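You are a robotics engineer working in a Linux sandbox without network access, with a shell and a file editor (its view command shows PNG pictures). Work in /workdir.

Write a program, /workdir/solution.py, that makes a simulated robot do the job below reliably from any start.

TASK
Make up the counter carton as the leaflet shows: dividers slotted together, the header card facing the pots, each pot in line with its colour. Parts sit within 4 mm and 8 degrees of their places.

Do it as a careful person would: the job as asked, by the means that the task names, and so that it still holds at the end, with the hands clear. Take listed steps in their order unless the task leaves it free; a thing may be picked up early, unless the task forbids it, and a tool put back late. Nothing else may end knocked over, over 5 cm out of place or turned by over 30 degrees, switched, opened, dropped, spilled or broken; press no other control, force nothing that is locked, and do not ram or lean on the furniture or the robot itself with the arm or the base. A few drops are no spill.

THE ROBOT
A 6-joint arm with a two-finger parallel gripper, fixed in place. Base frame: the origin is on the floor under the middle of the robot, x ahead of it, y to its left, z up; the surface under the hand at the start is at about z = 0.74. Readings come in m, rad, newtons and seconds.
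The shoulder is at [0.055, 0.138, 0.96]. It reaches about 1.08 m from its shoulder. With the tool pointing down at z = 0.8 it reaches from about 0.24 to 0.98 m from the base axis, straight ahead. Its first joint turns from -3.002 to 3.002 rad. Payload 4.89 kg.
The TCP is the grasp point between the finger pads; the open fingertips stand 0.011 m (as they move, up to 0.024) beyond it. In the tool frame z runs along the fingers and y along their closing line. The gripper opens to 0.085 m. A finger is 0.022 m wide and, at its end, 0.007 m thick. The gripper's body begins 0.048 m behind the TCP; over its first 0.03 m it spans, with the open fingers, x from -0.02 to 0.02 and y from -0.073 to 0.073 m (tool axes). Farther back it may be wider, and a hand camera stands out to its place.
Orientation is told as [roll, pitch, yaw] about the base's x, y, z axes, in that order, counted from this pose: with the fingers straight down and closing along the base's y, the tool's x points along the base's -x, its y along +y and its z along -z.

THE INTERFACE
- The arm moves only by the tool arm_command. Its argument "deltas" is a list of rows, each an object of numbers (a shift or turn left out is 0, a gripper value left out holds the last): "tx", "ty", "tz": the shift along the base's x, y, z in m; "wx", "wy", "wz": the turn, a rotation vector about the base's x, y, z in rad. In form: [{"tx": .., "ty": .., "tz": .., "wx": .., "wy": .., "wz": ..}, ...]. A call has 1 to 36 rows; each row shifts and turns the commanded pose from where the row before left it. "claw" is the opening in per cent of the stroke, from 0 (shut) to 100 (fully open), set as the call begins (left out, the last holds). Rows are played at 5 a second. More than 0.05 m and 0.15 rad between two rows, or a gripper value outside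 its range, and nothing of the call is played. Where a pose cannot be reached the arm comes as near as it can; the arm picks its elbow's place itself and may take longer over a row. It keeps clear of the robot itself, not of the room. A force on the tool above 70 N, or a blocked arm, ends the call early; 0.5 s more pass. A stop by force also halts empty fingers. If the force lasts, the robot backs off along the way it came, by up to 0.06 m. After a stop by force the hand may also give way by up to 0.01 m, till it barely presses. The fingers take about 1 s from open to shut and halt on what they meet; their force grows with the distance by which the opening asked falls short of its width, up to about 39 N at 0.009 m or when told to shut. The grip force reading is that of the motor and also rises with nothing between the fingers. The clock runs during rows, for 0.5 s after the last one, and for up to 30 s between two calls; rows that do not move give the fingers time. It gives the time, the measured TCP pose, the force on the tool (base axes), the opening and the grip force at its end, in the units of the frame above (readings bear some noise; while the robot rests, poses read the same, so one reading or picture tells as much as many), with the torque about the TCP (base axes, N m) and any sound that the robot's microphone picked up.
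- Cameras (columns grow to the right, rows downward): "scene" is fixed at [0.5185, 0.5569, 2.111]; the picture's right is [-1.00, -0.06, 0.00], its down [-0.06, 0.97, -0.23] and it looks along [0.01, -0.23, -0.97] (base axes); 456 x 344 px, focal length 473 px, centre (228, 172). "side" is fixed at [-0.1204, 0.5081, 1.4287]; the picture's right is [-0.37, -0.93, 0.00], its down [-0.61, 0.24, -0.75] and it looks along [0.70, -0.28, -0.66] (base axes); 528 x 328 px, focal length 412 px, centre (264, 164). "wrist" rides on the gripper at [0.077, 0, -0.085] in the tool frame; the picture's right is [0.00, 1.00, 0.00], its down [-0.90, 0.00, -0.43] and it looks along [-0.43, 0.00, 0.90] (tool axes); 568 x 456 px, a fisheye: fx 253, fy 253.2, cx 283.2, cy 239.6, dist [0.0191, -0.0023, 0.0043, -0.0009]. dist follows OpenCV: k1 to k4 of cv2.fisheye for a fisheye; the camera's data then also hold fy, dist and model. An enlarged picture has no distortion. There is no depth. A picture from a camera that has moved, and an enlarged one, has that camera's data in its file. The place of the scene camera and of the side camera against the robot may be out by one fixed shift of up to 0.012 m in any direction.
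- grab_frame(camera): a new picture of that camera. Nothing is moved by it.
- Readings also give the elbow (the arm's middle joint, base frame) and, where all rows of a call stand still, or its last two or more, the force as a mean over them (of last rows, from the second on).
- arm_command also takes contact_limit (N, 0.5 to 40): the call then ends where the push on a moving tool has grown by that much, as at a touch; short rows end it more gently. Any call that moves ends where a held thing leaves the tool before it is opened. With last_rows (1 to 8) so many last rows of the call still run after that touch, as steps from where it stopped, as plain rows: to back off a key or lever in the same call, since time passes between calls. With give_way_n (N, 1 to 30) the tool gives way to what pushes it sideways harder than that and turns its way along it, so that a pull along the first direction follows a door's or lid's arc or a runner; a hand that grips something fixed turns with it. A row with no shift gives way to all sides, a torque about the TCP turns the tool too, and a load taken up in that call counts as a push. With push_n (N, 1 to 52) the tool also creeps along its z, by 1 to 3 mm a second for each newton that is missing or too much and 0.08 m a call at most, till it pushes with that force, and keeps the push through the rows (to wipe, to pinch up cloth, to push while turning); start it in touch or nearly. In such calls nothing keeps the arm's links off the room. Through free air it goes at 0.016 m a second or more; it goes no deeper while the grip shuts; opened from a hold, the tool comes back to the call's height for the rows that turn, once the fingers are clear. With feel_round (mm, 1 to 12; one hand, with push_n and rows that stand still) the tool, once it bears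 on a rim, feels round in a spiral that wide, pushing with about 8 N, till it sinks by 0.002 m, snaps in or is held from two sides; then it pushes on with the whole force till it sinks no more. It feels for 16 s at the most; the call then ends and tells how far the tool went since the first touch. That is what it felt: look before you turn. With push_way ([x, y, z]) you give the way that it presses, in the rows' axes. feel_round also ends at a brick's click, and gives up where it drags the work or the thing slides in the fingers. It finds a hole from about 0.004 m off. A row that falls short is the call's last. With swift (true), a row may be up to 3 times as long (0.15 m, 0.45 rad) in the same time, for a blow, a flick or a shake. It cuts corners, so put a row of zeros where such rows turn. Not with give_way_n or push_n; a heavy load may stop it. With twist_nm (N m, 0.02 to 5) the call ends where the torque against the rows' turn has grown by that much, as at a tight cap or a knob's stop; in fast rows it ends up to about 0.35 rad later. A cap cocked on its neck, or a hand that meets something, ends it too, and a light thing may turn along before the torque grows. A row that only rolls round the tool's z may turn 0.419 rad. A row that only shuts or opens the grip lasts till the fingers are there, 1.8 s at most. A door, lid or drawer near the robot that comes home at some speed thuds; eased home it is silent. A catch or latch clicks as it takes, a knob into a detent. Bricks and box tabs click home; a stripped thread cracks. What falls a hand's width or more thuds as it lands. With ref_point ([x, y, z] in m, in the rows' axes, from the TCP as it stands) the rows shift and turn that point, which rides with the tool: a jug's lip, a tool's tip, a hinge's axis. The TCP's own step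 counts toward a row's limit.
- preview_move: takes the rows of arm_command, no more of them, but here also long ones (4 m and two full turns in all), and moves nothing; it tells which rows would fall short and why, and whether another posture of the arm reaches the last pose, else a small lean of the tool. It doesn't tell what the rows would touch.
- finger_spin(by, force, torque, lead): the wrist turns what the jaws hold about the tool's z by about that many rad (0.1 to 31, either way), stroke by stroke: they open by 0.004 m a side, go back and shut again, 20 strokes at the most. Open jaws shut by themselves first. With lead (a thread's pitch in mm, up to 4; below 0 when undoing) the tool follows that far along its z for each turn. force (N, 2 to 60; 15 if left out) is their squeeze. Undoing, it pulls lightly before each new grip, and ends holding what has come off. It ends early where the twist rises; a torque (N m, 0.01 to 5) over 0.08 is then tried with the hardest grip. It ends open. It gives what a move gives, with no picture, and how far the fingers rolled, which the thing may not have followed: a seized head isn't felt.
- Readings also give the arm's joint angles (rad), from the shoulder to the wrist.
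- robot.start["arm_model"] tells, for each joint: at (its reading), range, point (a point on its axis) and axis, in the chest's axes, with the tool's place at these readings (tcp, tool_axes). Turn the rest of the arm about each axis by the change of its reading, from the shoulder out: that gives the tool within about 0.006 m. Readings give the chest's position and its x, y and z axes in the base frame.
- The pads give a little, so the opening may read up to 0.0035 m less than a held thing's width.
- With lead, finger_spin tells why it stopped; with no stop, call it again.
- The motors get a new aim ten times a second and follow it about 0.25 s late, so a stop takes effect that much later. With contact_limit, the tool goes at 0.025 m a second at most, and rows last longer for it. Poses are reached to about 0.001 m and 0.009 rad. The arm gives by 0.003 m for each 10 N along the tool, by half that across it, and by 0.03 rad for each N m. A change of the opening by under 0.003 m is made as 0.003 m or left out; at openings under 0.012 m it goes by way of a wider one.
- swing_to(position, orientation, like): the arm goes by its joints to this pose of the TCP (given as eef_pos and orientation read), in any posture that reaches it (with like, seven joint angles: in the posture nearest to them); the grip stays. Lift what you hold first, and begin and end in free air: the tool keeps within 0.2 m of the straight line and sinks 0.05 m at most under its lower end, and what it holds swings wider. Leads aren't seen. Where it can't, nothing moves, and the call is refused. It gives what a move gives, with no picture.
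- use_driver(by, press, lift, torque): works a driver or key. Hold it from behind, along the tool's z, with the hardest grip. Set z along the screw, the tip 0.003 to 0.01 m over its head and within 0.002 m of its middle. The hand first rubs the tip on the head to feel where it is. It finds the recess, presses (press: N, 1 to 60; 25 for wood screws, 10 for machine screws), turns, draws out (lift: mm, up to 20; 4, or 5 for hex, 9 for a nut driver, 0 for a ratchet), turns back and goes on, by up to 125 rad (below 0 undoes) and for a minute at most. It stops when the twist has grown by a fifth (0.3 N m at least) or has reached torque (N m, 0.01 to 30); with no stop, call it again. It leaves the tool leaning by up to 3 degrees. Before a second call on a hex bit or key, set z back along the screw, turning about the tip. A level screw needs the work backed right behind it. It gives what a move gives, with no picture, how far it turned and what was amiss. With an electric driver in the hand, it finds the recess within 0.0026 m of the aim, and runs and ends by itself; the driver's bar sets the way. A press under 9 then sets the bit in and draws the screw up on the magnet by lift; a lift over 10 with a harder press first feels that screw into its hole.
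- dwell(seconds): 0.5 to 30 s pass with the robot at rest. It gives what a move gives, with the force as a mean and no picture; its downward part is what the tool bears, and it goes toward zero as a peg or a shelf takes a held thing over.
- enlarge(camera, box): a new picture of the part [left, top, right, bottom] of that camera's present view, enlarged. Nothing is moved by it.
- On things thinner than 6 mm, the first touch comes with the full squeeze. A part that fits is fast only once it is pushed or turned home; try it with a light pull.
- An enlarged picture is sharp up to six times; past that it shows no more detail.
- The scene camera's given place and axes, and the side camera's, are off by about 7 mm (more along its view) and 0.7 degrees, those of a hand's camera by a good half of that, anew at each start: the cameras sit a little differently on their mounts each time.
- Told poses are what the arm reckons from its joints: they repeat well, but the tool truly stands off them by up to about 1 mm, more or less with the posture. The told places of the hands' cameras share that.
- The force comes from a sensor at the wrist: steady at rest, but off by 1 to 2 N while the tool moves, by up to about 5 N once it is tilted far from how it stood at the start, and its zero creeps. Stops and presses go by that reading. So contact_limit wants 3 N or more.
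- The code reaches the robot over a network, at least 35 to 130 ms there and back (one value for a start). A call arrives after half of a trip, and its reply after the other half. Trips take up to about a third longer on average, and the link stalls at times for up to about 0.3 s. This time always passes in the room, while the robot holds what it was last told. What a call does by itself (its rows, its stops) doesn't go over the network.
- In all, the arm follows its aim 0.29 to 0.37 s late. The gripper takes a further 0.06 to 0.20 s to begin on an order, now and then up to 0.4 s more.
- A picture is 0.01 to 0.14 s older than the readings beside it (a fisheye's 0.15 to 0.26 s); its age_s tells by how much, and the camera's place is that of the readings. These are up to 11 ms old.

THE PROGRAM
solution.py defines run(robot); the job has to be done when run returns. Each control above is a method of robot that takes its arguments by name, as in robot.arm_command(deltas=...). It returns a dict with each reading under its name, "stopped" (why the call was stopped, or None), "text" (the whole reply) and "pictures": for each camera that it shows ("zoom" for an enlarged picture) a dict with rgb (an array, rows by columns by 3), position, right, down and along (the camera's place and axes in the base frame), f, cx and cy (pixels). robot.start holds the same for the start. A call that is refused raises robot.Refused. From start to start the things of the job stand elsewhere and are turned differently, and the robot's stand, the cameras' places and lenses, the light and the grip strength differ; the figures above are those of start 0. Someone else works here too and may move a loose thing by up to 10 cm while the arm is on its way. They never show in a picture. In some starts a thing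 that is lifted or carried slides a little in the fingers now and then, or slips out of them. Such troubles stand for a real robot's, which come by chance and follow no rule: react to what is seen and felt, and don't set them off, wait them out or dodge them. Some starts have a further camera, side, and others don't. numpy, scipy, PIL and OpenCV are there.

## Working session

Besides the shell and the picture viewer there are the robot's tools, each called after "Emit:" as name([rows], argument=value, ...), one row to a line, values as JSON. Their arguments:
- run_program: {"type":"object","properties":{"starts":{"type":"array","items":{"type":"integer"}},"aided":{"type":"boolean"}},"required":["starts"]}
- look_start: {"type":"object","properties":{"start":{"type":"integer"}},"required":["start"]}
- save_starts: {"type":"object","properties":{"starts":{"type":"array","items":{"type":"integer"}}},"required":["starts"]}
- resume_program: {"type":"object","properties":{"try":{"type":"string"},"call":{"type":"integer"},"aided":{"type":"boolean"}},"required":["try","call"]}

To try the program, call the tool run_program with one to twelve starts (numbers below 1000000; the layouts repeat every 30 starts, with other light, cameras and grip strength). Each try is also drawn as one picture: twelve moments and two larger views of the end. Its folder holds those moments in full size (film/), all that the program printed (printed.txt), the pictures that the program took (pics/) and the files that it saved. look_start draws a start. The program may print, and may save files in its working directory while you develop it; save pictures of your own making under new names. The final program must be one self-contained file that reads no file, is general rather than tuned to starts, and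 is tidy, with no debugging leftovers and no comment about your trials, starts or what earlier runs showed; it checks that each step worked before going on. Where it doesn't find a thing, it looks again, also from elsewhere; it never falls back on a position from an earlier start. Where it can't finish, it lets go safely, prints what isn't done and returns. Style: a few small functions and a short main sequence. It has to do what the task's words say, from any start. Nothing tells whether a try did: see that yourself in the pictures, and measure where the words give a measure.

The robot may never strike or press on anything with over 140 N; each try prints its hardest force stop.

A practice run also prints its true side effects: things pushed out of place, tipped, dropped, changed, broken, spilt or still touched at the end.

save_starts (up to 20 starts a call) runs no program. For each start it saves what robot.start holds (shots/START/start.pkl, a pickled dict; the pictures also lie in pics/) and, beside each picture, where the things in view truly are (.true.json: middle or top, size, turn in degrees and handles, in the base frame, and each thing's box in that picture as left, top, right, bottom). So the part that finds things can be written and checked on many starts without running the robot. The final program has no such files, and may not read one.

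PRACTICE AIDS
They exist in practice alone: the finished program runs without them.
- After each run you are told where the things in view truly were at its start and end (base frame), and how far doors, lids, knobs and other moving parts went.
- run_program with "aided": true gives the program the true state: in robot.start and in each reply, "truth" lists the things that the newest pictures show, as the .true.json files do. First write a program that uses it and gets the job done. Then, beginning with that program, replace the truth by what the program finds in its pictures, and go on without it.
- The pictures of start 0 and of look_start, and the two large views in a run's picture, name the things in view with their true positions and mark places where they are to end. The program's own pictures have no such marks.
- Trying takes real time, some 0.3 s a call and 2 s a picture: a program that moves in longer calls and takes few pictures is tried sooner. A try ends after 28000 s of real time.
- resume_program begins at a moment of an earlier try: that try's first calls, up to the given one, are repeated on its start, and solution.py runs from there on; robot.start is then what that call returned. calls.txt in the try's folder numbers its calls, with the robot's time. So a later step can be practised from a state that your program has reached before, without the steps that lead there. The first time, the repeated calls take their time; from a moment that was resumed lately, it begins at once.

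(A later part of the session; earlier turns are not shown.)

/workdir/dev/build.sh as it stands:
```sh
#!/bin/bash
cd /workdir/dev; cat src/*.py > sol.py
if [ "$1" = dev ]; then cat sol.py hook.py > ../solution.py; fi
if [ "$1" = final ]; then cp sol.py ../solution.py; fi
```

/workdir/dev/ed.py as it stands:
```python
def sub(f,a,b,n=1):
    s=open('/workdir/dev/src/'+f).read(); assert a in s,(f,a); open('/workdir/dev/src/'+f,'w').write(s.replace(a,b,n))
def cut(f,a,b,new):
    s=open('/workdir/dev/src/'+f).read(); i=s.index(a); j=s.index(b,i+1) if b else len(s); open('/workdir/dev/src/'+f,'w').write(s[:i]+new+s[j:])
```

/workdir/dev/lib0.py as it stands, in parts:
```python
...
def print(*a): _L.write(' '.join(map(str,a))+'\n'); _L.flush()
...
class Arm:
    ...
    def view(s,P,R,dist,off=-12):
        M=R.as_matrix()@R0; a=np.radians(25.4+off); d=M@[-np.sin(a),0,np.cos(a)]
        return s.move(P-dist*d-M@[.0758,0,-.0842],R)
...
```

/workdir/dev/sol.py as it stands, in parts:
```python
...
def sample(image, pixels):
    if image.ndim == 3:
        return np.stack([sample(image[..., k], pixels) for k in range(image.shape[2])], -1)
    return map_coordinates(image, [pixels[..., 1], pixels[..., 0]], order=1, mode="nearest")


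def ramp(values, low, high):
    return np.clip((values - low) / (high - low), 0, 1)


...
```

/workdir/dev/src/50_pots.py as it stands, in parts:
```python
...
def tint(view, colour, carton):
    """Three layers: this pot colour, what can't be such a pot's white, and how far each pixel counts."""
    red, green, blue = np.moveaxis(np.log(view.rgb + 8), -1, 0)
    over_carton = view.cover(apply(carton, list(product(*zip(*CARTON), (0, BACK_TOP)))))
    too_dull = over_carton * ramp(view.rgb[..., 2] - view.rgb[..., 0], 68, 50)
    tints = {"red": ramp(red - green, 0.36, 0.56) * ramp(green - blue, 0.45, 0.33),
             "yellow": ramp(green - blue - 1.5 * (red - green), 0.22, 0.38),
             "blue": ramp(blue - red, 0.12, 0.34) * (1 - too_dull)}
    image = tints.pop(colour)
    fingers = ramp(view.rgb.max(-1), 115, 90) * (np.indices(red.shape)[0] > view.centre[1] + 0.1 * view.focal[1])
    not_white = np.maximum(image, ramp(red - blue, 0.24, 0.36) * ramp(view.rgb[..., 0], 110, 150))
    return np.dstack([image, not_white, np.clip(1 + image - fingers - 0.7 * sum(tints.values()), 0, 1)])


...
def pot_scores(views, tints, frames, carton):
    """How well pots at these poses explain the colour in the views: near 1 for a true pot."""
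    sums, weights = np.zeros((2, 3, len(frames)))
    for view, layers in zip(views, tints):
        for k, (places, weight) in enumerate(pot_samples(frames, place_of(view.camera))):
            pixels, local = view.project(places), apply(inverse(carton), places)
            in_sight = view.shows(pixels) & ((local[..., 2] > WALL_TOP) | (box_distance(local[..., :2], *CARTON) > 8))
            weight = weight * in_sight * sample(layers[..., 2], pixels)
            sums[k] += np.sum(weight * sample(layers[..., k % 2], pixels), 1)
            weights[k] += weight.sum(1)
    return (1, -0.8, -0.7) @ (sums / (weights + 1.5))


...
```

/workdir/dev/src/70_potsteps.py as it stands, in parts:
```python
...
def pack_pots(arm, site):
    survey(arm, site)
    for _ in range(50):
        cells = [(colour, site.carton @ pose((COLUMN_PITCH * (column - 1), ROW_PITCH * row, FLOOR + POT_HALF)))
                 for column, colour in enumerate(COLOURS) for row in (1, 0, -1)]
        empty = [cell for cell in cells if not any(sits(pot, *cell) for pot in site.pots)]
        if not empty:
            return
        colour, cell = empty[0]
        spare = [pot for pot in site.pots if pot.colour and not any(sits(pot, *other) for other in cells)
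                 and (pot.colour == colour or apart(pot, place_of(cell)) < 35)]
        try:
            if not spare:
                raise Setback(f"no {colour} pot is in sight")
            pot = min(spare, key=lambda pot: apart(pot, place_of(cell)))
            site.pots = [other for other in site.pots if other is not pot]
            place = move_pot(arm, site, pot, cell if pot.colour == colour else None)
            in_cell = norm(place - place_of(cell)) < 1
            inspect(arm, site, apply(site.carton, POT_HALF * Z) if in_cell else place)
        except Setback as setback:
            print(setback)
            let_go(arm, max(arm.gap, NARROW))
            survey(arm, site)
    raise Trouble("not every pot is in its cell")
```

```bash
cd /workdir/dev; python - <<'E'
from ed import *
sub('50_pots.py','''this pot colour, what can't be such a pot's white, and how far each pixel counts."""''','''this pot colour, wood, and how far each pixel counts (fingers and other pots don't)."""''')
sub('50_pots.py','''    not_white = np.maximum(image, ramp(red - blue, 0.24, 0.36) * ramp(view.rgb[..., 0], 110, 150))
    return np.dstack([image, not_white, np.clip(''','''    wood = ramp(red - blue, 0.24, 0.36) * (1 - image)
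    return np.dstack([image, wood, np.clip(''')
sub('50_pots.py','''            sums[k] += np.sum(weight * sample(layers[..., k % 2], pixels), 1)
''','''            value = sample(layers[..., 0], pixels)
            if k == 1:      # white is told from wood only on a lying pot: a standing one mirrors the board
                value += 0.5 * (1 - abs(frames[:, 2, 2:3])) * sample(layers[..., 1], pixels)
            sums[k] += np.sum(weight * value, 1)
''')
sub('70_potsteps.py','for _ in range(50):','for _ in range(30):')
E
./build.sh dev; export OMP_NUM_THREADS=1; python t11.py survey 0:6 ../runs/013_start56 > /tmp/a & python t11.py inspect 5:11 ../runs/013_start56; wait; cat /tmp/a
cat > rep.py <<'E'
import sys,re,glob,numpy as np
for r in sys.argv[1:]:
    T=open(r+'/log.txt').read().split('\n'); print('==',r,T[-2],'picks',sum('> pick_pot' in l for l in T))
    tries=[];ins=False;cur=''
    for l in T:
        if '> insert_card' in l: tries.append(0); ins=True
        elif 'insert_card' in l: ins=False
        elif ins and 'contact_limit' in l: tries[-1]+=1
        if l.startswith(' > '): cur=l[3:60]
        if 'left the' in l or l.startswith(' ! ') or 'heard' in l or 'seated (False' in l or 'seated False' in l or ('stopped in' in l and 'contact_limit' not in l): print('   ',cur,'|',re.sub(r' F \[.*?\]','',l.strip())[:130])
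    print('    probes',tries)
E
```

```text
tart56 352 0.5s n=1 min=0.75 err=0.3 FP [] MISS []
tart56 374 0.4s n=1 min=0.75 err=0.4 FP [] MISS []
tart56 395 0.4s n=1 min=0.74 err=1.0 FP [] MISS []
tart56 416 0.4s n=1 min=0.75 err=0.8 FP [] MISS []
tart56 437 0.4s n=1 min=0.75 err=0.5 FP [] MISS []
tart56 503 0.4s n=1 min=0.76 err=0.7 FP [] MISS []
tart56 173 6.4s n=9 min=0.67 err=2.3 FP [] MISS []
tart56 239 6.6s n=9 min=0.73 err=1.9 FP [] MISS []
tart56 261 6.7s n=9 min=0.66 err=2.0 FP [] MISS []
tart56 455 6.4s n=9 min=0.66 err=1.9 FP [] MISS []
tart56 476 7.0s n=9 min=0.71 err=1.7 FP [] MISS []
tart56 563 8.0s n=9 min=0.70 err=1.8 FP [] MISS []
```

Emit:
run_program(starts=[56,41,22,37], aided=true)

```text
start 56: the program ran to its end; ended at 1354 s after 803 calls; force stops 0; side effects: none; picture: runs/014_start56/film.png
truly, at the start (base frame, m): long divider middle [0.569, 0.407, 0.768], turned -135.0 degrees; short divider middle [0.605, 0.371, 0.768], turned -135.0 degrees; long divider middle [0.499, 0.477, 0.768], turned -135.0 degrees; short divider middle [0.534, 0.442, 0.768], turned -135.0 degrees; red bolt pot middle [0.871, 0.076, 0.779], turned -168.0 degrees; red bolt pot middle [1.034, 0.122, 0.779], turned -159.0 degrees; red bolt pot middle [0.644, 0.128, 0.779], turned 90.0 degrees; blue nut pot middle [0.899, -0.017, 0.779], turned -61.0 degrees; blue nut pot middle [0.795, 0.156, 0.779], turned -81.0 degrees; blue nut pot middle [0.977, -0.094, 0.758], turned -132.0 degrees; yellow washer pot middle [1.097, 0.025, 0.758], turned -132.0 degrees; yellow washer pot middle [0.924, 0.251, 0.779], turned -161.0 degrees; yellow washer pot middle [0.803, -0.019, 0.779], turned 153.0 degrees; header card middle [0.461,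 0.515, 0.811], turned 45.0 degrees
truly, at the end (base frame, m): long divider middle [0.745, 0.3, 0.772], turned 135.0 degrees; short divider middle [0.748, 0.264, 0.772], turned -135.0 degrees; long divider middle [0.712, 0.267, 0.772], turned 135.0 degrees; short divider middle [0.709, 0.303, 0.772], turned -135.0 degrees; red bolt pot middle [0.691, 0.323, 0.783], turned -129.0 degrees; red bolt pot middle [0.657, 0.29, 0.783], turned -47.0 degrees; red bolt pot middle [0.723, 0.355, 0.783], turned 120.0 degrees; blue nut pot middle [0.729, 0.282, 0.783], turned -151.0 degrees; blue nut pot middle [0.761, 0.316, 0.783], turned -74.0 degrees; blue nut pot middle [0.696, 0.249, 0.783], turned -75.0 degrees; yellow washer pot middle [1.097, 0.025, 0.758], turned -132.0 degrees; yellow washer pot middle [0.801, 0.278, 0.783], turned 128.0 degrees; yellow washer pot middle [0.768, 0.243, 0.783], turned -114.0 degrees; header card middle [0.529, 0.584, 0.811], turned 45.0 degrees; carton leaflet middle [0.999, 0.407, 0.873], turned -45.0 degrees; counter carton middle [0.731, 0.286, 0.774], turned -45.0 degrees
a move was stopped
a move was stopped
a yellow pot is not where it was
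a yellow pot is not where it was
a yellow pot is not where it was
a yellow pot is not where it was
a yellow pot is not where it was
a yellow pot is not where it was
a yellow pot is not where it was
a yellow pot is not where it was
a yellow pot is not where it was
a yellow pot is not where it was
a yellow pot is not where it was
a yellow pot is not where it was
ots(arm, Site(carton))
    ~~~~~~~~~^^^^^^^^^^^^^^^^^^^
  File "solution.py", line 908, in pack_pots
    raise Trouble("not every pot is in its cell")
<run_path>.Trouble: not every pot is in its cell

start 41: the program ran to its end; ended at 719 s after 439 calls; force stops 0; side effects: none; picture: runs/014_start41/film.png
truly, at the start (base frame, m): long divider middle [0.569, 0.336, 0.768], turned -135.0 degrees; short divider middle [0.605, 0.301, 0.768], turned -135.0 degrees; long divider middle [0.499, 0.407, 0.768], turned -135.0 degrees; short divider middle [0.534, 0.371, 0.768], turned -135.0 degrees; red bolt pot middle [0.939, -0.197, 0.758], turned 45.0 degrees; red bolt pot middle [0.794, -0.129, 0.779], turned 24.0 degrees; red bolt pot middle [0.718, -0.057, 0.779], turned 151.0 degrees; blue nut pot middle [0.928, -0.068, 0.779], turned 122.0 degrees; blue nut pot middle [1.042, -0.001, 0.779], turned -171.0 degrees; blue nut pot middle [0.692, 0.011, 0.779], turned 78.0 degrees; yellow washer pot middle [0.834, 0.07, 0.779], turned -57.0 degrees; yellow washer pot middle [0.603, 0.146, 0.779], turned 97.0 degrees; yellow washer pot middle [1.033, 0.152, 0.759], turned 125.0 degrees; header card middle [0.461, 0.444, 0.811], turned 45.0 degrees
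truly, at the end (base frame, m): long divider middle [0.746, 0.229, 0.772], turned 135.0 degrees; short divider middle [0.749, 0.192, 0.772], turned -135.0 degrees; long divider middle [0.712, 0.195, 0.772], turned 135.0 degrees; short divider middle [0.709, 0.231, 0.772], turned -135.0 degrees; red bolt pot middle [0.657, 0.218, 0.783], turned 74.0 degrees; red bolt pot middle [0.69, 0.251, 0.783], turned 74.0 degrees; red bolt pot middle [0.724, 0.286, 0.783], turned -158.0 degrees; blue nut pot middle [0.729, 0.212, 0.783], turned 38.0 degrees; blue nut pot middle [0.696, 0.179, 0.783], turned -154.0 degrees; blue nut pot middle [0.761, 0.246, 0.783], turned 93.0 degrees; yellow washer pot middle [0.853, 0.129, 0.768], turned -125.0 degrees; yellow washer pot middle [0.603, 0.146, 0.779], turned 97.0 degrees; yellow washer pot middle [1.033, 0.152, 0.759], turned 125.0 degrees; header card middle [0.537, 0.516, 0.811], turned 45.0 degrees; counter carton middle [0.731, 0.215, 0.774], turned -45.0 degrees; carton kit board middle [0.697, 0.18, 0.754], turned -45.0 degrees
a move was stopped
a move was stopped
a move was stopped
t_go
    arm.go(arm.aim @ pose(45 * Z), 15)
    ~~~~~~^^^^^^^^^^^^^^^^^^^^^^^^^^^^
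  File "solution.py", line 304, in go
    raise Setback("a move was stopped")
<run_path>.Setback: a move was stopped

start 22: the program ran to its end; ended at 236 s after 145 calls; force stops 0; side effects: none; picture: runs/014_start22/film.png
truly, at the start (base frame, m): long divider middle [0.428, 0.336, 0.768], turned -135.0 degrees; short divider middle [0.463, 0.301, 0.768], turned -135.0 degrees; long divider middle [0.357, 0.407, 0.768], turned -135.0 degrees; short divider middle [0.392, 0.371, 0.768], turned -135.0 degrees; red bolt pot middle [0.887, 0.164, 0.758], turned -42.0 degrees; red bolt pot middle [0.861, -0.02, 0.779], turned -120.0 degrees; red bolt pot middle [0.718, 0.123, 0.779], turned 165.0 degrees; blue nut pot middle [0.556, -0.035, 0.779], turned 138.0 degrees; blue nut pot middle [0.782, 0.18, 0.779], turned -149.0 degrees; blue nut pot middle [0.668, -0.102, 0.779], turned 8.0 degrees; yellow washer pot middle [0.661, 0.081, 0.779], turned -162.0 degrees; yellow washer pot middle [0.711, -0.142, 0.779], turned 45.0 degrees; yellow washer pot middle [0.558, 0.045, 0.779], turned 41.0 degrees; header card middle [0.32, 0.444, 0.811], turned 45.0 degrees
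truly, at the end (base frame, m): long divider middle [0.603, 0.229, 0.772], turned 135.0 degrees; short divider middle [0.606, 0.193, 0.772], turned -135.0 degrees; long divider middle [0.57, 0.196, 0.772], turned 135.0 degrees; short divider middle [0.391, 0.37, 0.768], turned -135.0 degrees; red bolt pot middle [0.887, 0.164, 0.758], turned -42.0 degrees; red bolt pot middle [0.861, -0.02, 0.779], turned -120.0 degrees; red bolt pot middle [0.718, 0.123, 0.779], turned 165.0 degrees; blue nut pot middle [0.556, -0.035, 0.779], turned 138.0 degrees; blue nut pot middle [0.782, 0.18, 0.779], turned -149.0 degrees; blue nut pot middle [0.667, -0.102, 0.779], turned 8.0 degrees; yellow washer pot middle [0.661, 0.081, 0.779], turned -162.0 degrees; yellow washer pot middle [0.711, -0.142, 0.779], turned 45.0 degrees; yellow washer pot middle [0.558, 0.045, 0.779], turned 41.0 degrees; header card middle [0.394, 0.518, 0.811], turned 45.0 degrees; counter carton middle [0.589, 0.215, 0.774], turned -45.0 degrees; carton kit board middle [0.555, 0.18, 0.754], turned -45.0 degrees
in pack_card
    arm.go(arm.aim @ pose(70 * Z))
    ~~~~~~^^^^^^^^^^^^^^^^^^^^^^^^
  File "solution.py", line 304, in go
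    raise Setback("a move was stopped")
<run_path>.Setback: a move was stopped

start 37: the program ran to its end; ended at 1316 s after 819 calls; force stops 0; side effects: none; picture: runs/014_start37/film.png
truly, at the start (base frame, m): long divider middle [0.534, 0.513, 0.768], turned -135.0 degrees; short divider middle [0.569, 0.477, 0.768], turned -135.0 degrees; long divider middle [0.463, 0.583, 0.768], turned -135.0 degrees; short divider middle [0.499, 0.548, 0.768], turned -135.0 degrees; red bolt pot middle [0.643, 0.285, 0.779], turned -141.0 degrees; red bolt pot middle [0.81, -0.001, 0.779], turned -71.0 degrees; red bolt pot middle [0.998, 0.329, 0.759], turned -46.0 degrees; blue nut pot middle [0.556, 0.254, 0.779], turned -10.0 degrees; blue nut pot middle [0.822, 0.249, 0.779], turned -29.0 degrees; blue nut pot middle [0.721, 0.152, 0.779], turned -7.0 degrees; yellow washer pot middle [0.991, 0.148, 0.779], turned -153.0 degrees; yellow washer pot middle [0.749, 0.062, 0.779], turned 88.0 degrees; yellow washer pot middle [0.896, 0.076, 0.779], turned 163.0 degrees; header card middle [0.426, 0.621, 0.811], turned 45.0 degrees; carton kit board middle [0.661, 0.357, 0.754], turned -45.0 degrees
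truly, at the end (base frame, m): long divider middle [0.71, 0.405, 0.772], turned 135.0 degrees; short divider middle [0.713, 0.37, 0.772], turned -135.0 degrees; long divider middle [0.676, 0.372, 0.772], turned 135.0 degrees; short divider middle [0.674, 0.408, 0.772], turned -135.0 degrees; red bolt pot middle [0.688, 0.461, 0.783], turned -141.0 degrees; red bolt pot middle [0.81, -0.001, 0.779], turned -71.0 degrees; red bolt pot middle [0.998, 0.329, 0.759], turned -46.0 degrees; blue nut pot middle [0.556, 0.254, 0.779], turned -10.0 degrees; blue nut pot middle [0.822, 0.249, 0.779], turned -29.0 degrees; blue nut pot middle [0.721, 0.152, 0.779], turned -7.0 degrees; yellow washer pot middle [0.991, 0.148, 0.779], turned -153.0 degrees; yellow washer pot middle [0.749, 0.062, 0.779], turned 88.0 degrees; yellow washer pot middle [0.896, 0.076, 0.779], turned 163.0 degrees; header card middle [0.502, 0.693, 0.811], turned 45.0 degrees; counter carton middle [0.696, 0.391, 0.774], turned -45.0 degrees; carton kit board middle [0.661, 0.357, 0.754], turned -45.0 degrees
a red pot is not where it was
a red pot is not where it was
a red pot is not where it was
a red pot is not where it was
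a red pot is not where it was
a red pot is not where it was
a red pot is not where it was
a red pot is not where it was
a red pot is not where it was
a red pot is not where it was
a red pot is not where it was
a red pot is not where it was
a red pot is not where it was
a red pot is not where it was
a red pot is not where it was
a red pot is not where it was
a red pot is not where it was
a red pot is not where it was
a red pot is not where it was
a red pot is not where it was
a red pot is not where it was
a red pot is not where it was
a red pot is not where it was
a red pot is not where it was
a red pot is not where it was
a red pot is not where it was
a red pot is not where it was
a red pot is not where it was
a red pot is not where it was
ots(arm, Site(carton))
    ~~~~~~~~~^^^^^^^^^^^^^^^^^^^
  File "solution.py", line 908, in pack_pots
    raise Trouble("not every pot is in its cell")
<run_path>.Trouble: not every pot is in its cell
```

```bash
cd /workdir; python dev/rep.py runs/014_*; ls runs/014_start41
```

```text
== runs/014_start22 clock 236.3 picks 0
    pack_card (<[-0.3  0.2  0.3] [ 0.  0. -0.]>, short divide | #145 {} [-250.   -25.1  136.7] gap 0.0 stopped in row 4: the held thing left the tool; the commande
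    pack_card (<[-0.3  0.2  0.3] [ 0.  0. -0.]>, short divide | ! pack_card Setback('a move was stopped')
    probes [1, 1, 1]
== runs/014_start37 clock 1315.9 picks 30
    move_pot (red[258.9 172.3   9.7] tilt90 s0.82 err[ 1. -1. | ! move_pot Setback('a red pot is not where it was')
    move_pot (red[258.9 172.5   9.7] tilt90 s0.81 err[ 1. -1. | ! move_pot Setback('a red pot is not where it was')
    move_pot (red[259.2 173.2   9.7] tilt90 s0.82 err[ 1. -0. | ! move_pot Setback('a red pot is not where it was')
    move_pot (red[258.8 172.3   9.7] tilt90 s0.83 err[ 1. -1. | ! move_pot Setback('a red pot is not where it was')
    move_pot (red[258.7 172.9   9.7] tilt90 s0.86 err[ 1. -0. | ! move_pot Setback('a red pot is not where it was')
    move_pot (red[259.  173.5   9.7] tilt90 s0.80 err[ 1.  0. | ! move_pot Setback('a red pot is not where it was')
    move_pot (red[258.8 172.4   9.7] tilt90 s0.80 err[ 1. -1. | ! move_pot Setback('a red pot is not where it was')
    move_pot (red[258.2 172.5   9.7] tilt90 s0.80 err[ 0. -1. | ! move_pot Setback('a red pot is not where it was')
    move_pot (red[258.9 172.7   9.7] tilt90 s0.82 err[ 1. -1. | ! move_pot Setback('a red pot is not where it was')
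    move_pot (red[258.9 173.3   9.7] tilt90 s0.83 err[ 1.  0. | ! move_pot Setback('a red pot is not where it was')
    move_pot (red[259.  172.5   9.7] tilt90 s0.82 err[ 1. -1. | ! move_pot Setback('a red pot is not where it was')
    move_pot (red[258.6 172.7   9.7] tilt90 s0.84 err[ 1. -1. | ! move_pot Setback('a red pot is not where it was')
    move_pot (red[259.1 173.    9.7] tilt90 s0.82 err[ 1. -0. | ! move_pot Setback('a red pot is not where it was')
    move_pot (red[258.8 172.6   9.7] tilt90 s0.82 err[ 1. -1. | ! move_pot Setback('a red pot is not where it was')
    move_pot (red[259.1 172.8   9.7] tilt90 s0.76 err[ 1. -1. | ! move_pot Setback('a red pot is not where it was')
    move_pot (red[258.6 172.6   9.7] tilt90 s0.83 err[ 1. -1. | ! move_pot Setback('a red pot is not where it was')
    move_pot (red[258.9 172.8   9.7] tilt90 s0.82 err[ 1. -1. | ! move_pot Setback('a red pot is not where it was')
    move_pot (red[259.  172.3   9.7] tilt90 s0.81 err[ 1. -1. | ! move_pot Setback('a red pot is not where it was')
    move_pot (red[259.2 172.6   9.7] tilt90 s0.81 err[ 1. -1. | ! move_pot Setback('a red pot is not where it was')
    move_pot (red[259.  172.8   9.7] tilt90 s0.80 err[ 1. -1. | ! move_pot Setback('a red pot is not where it was')
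    move_pot (red[258.9 172.5   9.7] tilt90 s0.82 err[ 1. -1. | ! move_pot Setback('a red pot is not where it was')
    move_pot (red[259.  172.2   9.7] tilt90 s0.82 err[ 1. -1. | ! move_pot Setback('a red pot is not where it was')
    move_pot (red[258.7 173.4   9.7] tilt90 s0.86 err[ 1.  0. | ! move_pot Setback('a red pot is not where it was')
    move_pot (red[258.9 172.5   9.7] tilt90 s0.81 err[ 1. -1. | ! move_pot Setback('a red pot is not where it was')
    move_pot (red[258.6 172.4   9.7] tilt90 s0.81 err[ 1. -1. | ! move_pot Setback('a red pot is not where it was')
    move_pot (red[258.7 173.5   9.7] tilt90 s0.86 err[ 1.  0. | ! move_pot Setback('a red pot is not where it was')
    move_pot (red[259.2 172.7   9.7] tilt90 s0.81 err[ 1. -1. | ! move_pot Setback('a red pot is not where it was')
    move_pot (red[259.  172.2   9.7] tilt90 s0.81 err[ 1. -1. | ! move_pot Setback('a red pot is not where it was')
    move_pot (red[258.6 172.4   9.7] tilt90 s0.80 err[ 0. -1. | ! move_pot Setback('a red pot is not where it was')
    probes [1, 1, 1, 1]
== runs/014_start41 clock 719.2 picks 12
    move_pot (blue[ 352.  -168.9   30.1] tilt0 s0.93 err[ 1.  | #376 {} [ 353.  -168.5  124.2] gap 0.03 stopped in row 6: the held thing left the tool; the commande
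    move_pot (blue[ 352.  -168.9   30.1] tilt0 s0.93 err[ 1.  | ! move_pot Setback('a move was stopped')
    move_pot (yellow[175.7 -26.3  30.1] tilt0 s0.95 err[ 1. - | #423 {} [ 54.2  47.5 161.5] gap 0.0304 stopped in row 5: the held thing left the tool; the commande
    move_pot (yellow[175.7 -26.3  30.1] tilt0 s0.95 err[ 1. - | ! move_pot Setback('a move was stopped')
    move_pot (yellow[147.5  29.6  19.1] tilt90 s0.87 err[1. 0 | ! move_pot Setback('a move was stopped')
    probes [1, 1, 1, 1]
== runs/014_start56 clock 1354.0 picks 30
    move_pot (red[250.7  30.5  30.2] tilt0 s0.91 err[-1. -0.  | #243 {} [251.7  31.7 123.6] gap 0.0295 stopped in row 7: the held thing left the tool; the commande
    move_pot (red[250.7  30.5  30.2] tilt0 s0.91 err[-1. -0.  | ! move_pot Setback('a move was stopped')
    move_pot (blue[442.5 -90.9  10.2] tilt90 s0.91 err[ 0. -0 | #390 {'contact_limit': 5} [285.  -12.5 100.1] gap 0.0281 stopped in row 4: the held thing left the tool; the commande
    move_pot (yellow[161.2 115.8  30.2] tilt0 s0.89 err[ 0. - | #457 {} [160.5 114.6 123.8] gap 0.0264 stopped in row 7: the held thing left the tool; the commande
    move_pot (yellow[161.2 115.8  30.2] tilt0 s0.89 err[ 0. - | ! move_pot Setback('a move was stopped')
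    move_pot (yellow[441.4  78.8  10.2] tilt90 s0.66 err[-2.  | ! move_pot Setback('a yellow pot is not where it was')
    move_pot (yellow[441.4  78.7  10.2] tilt90 s0.69 err[-2.  | ! move_pot Setback('a yellow pot is not where it was')
    move_pot (yellow[441.4  78.5  10.2] tilt90 s0.68 err[-2.  | ! move_pot Setback('a yellow pot is not where it was')
    move_pot (yellow[441.2  78.6  10.2] tilt90 s0.72 err[-2.  | ! move_pot Setback('a yellow pot is not where it was')
    move_pot (yellow[441.3  78.4  10.2] tilt90 s0.68 err[-2.  | ! move_pot Setback('a yellow pot is not where it was')
    move_pot (yellow[441.5  78.1  10.2] tilt90 s0.72 err[-1.  | ! move_pot Setback('a yellow pot is not where it was')
    move_pot (yellow[442.   78.6  10.2] tilt90 s0.66 err[-1.  | ! move_pot Setback('a yellow pot is not where it was')
    move_pot (yellow[441.6  78.5  10.2] tilt90 s0.71 err[-1.  | ! move_pot Setback('a yellow pot is not where it was')
    move_pot (yellow[441.5  78.3  10.2] tilt90 s0.69 err[-1.  | ! move_pot Setback('a yellow pot is not where it was')
    move_pot (yellow[441.2  78.4  10.2] tilt90 s0.71 err[-2.  | ! move_pot Setback('a yellow pot is not where it was')
    move_pot (yellow[441.3  78.3  10.2] tilt90 s0.66 err[-2.  | ! move_pot Setback('a yellow pot is not where it was')
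    move_pot (yellow[441.2  78.4  10.2] tilt90 s0.68 err[-2.  | ! move_pot Setback('a yellow pot is not where it was')
    probes [1, 1, 1, 1]
calls.txt
film
film.png
log.pkl
log.txt
pics
printed.txt
solution.py
```

```bash
cd /workdir; grep -A22 "> move_pot (yellow\[147" runs/014_start41/log.txt | cut -c1-170; grep -m1 -A16 "> move_pot (red\[258.9" runs/014_start37/log.txt | grep "refit\|plan"| cut -c1-150;  grep -m1 -A16 "> move_pot (yellow\[441" runs/014_start56/log.txt | grep "refit\|plan"| cut -c1-150; tail -12 runs/014_start41/calls.txt; ls runs/014_start41/film
```

```text
 > move_pot (yellow[147.5  29.6  19.1] tilt90 s0.87 err[1. 0. 0.] t90, <[55.3 47.7 34.1] [0.  0.  0.1]>) #436
   > pick_pot (yellow[147.5  29.6  19.1] tilt90 s0.87 err[1. 0. 0.] t90) #436
     > plan_grasp (yellow[147.5  29.6  19.1] tilt90 s0.87 err[1. 0. 0.] t90, 54.00) #436
     < plan_grasp <[-10.3   0.   26.8] [  0. -70.   0.]> 0.4s
   ! pick_pot Setback('a move was stopped')
 ! move_pot Setback('a move was stopped')
 #438 {'claw': 99.5} [209.5  42.  171.7] F [1.3, -0.8, 0.0] gap 0.0846 None 
Traceback (most recent call last):
  File "solution.py", line 901, in pack_pots
    place = move_pot(arm, site, pot, cell if pot.colour == colour else None)
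  File "solution.py", line 962, in g
    try: r=f(*a,**k)
           ~^^^^^^^^
  File "solution.py", line 871, in move_pot
    grasp = pick_pot(arm, site, pot)
  File "solution.py", line 962, in g
    try: r=f(*a,**k)
           ~^^^^^^^^
  File "solution.py", line 841, in pick_pot
    arm.travel(pot.pose @ grasp @ pose(60 * Z))
    ~~~~~~~~~~^^^^^^^^^^^^^^^^^^^^^^^^^^^^^^^^^
  File "solution.py", line 315, in travel
    self.go(at_height(goal, height))
428 696.5 s grab_frame
429 698.8 s arm_command
430 699.1 s grab_frame
431 701.4 s arm_command
432 701.5 s grab_frame
433 703.6 s arm_command
434 703.7 s grab_frame
435 705.8 s arm_command
436 705.9 s grab_frame
437 717.5 s arm_command
438 718.4 s arm_command
439 719.2 s arm_command
00_0s.png
01_34s.png
02_57s.png
03_94s.png
04_121s.png
05_172s.png
06_219s.png
07_304s.png
08_379s.png
09_526s.png
10_616s.png
11_719s.png
```

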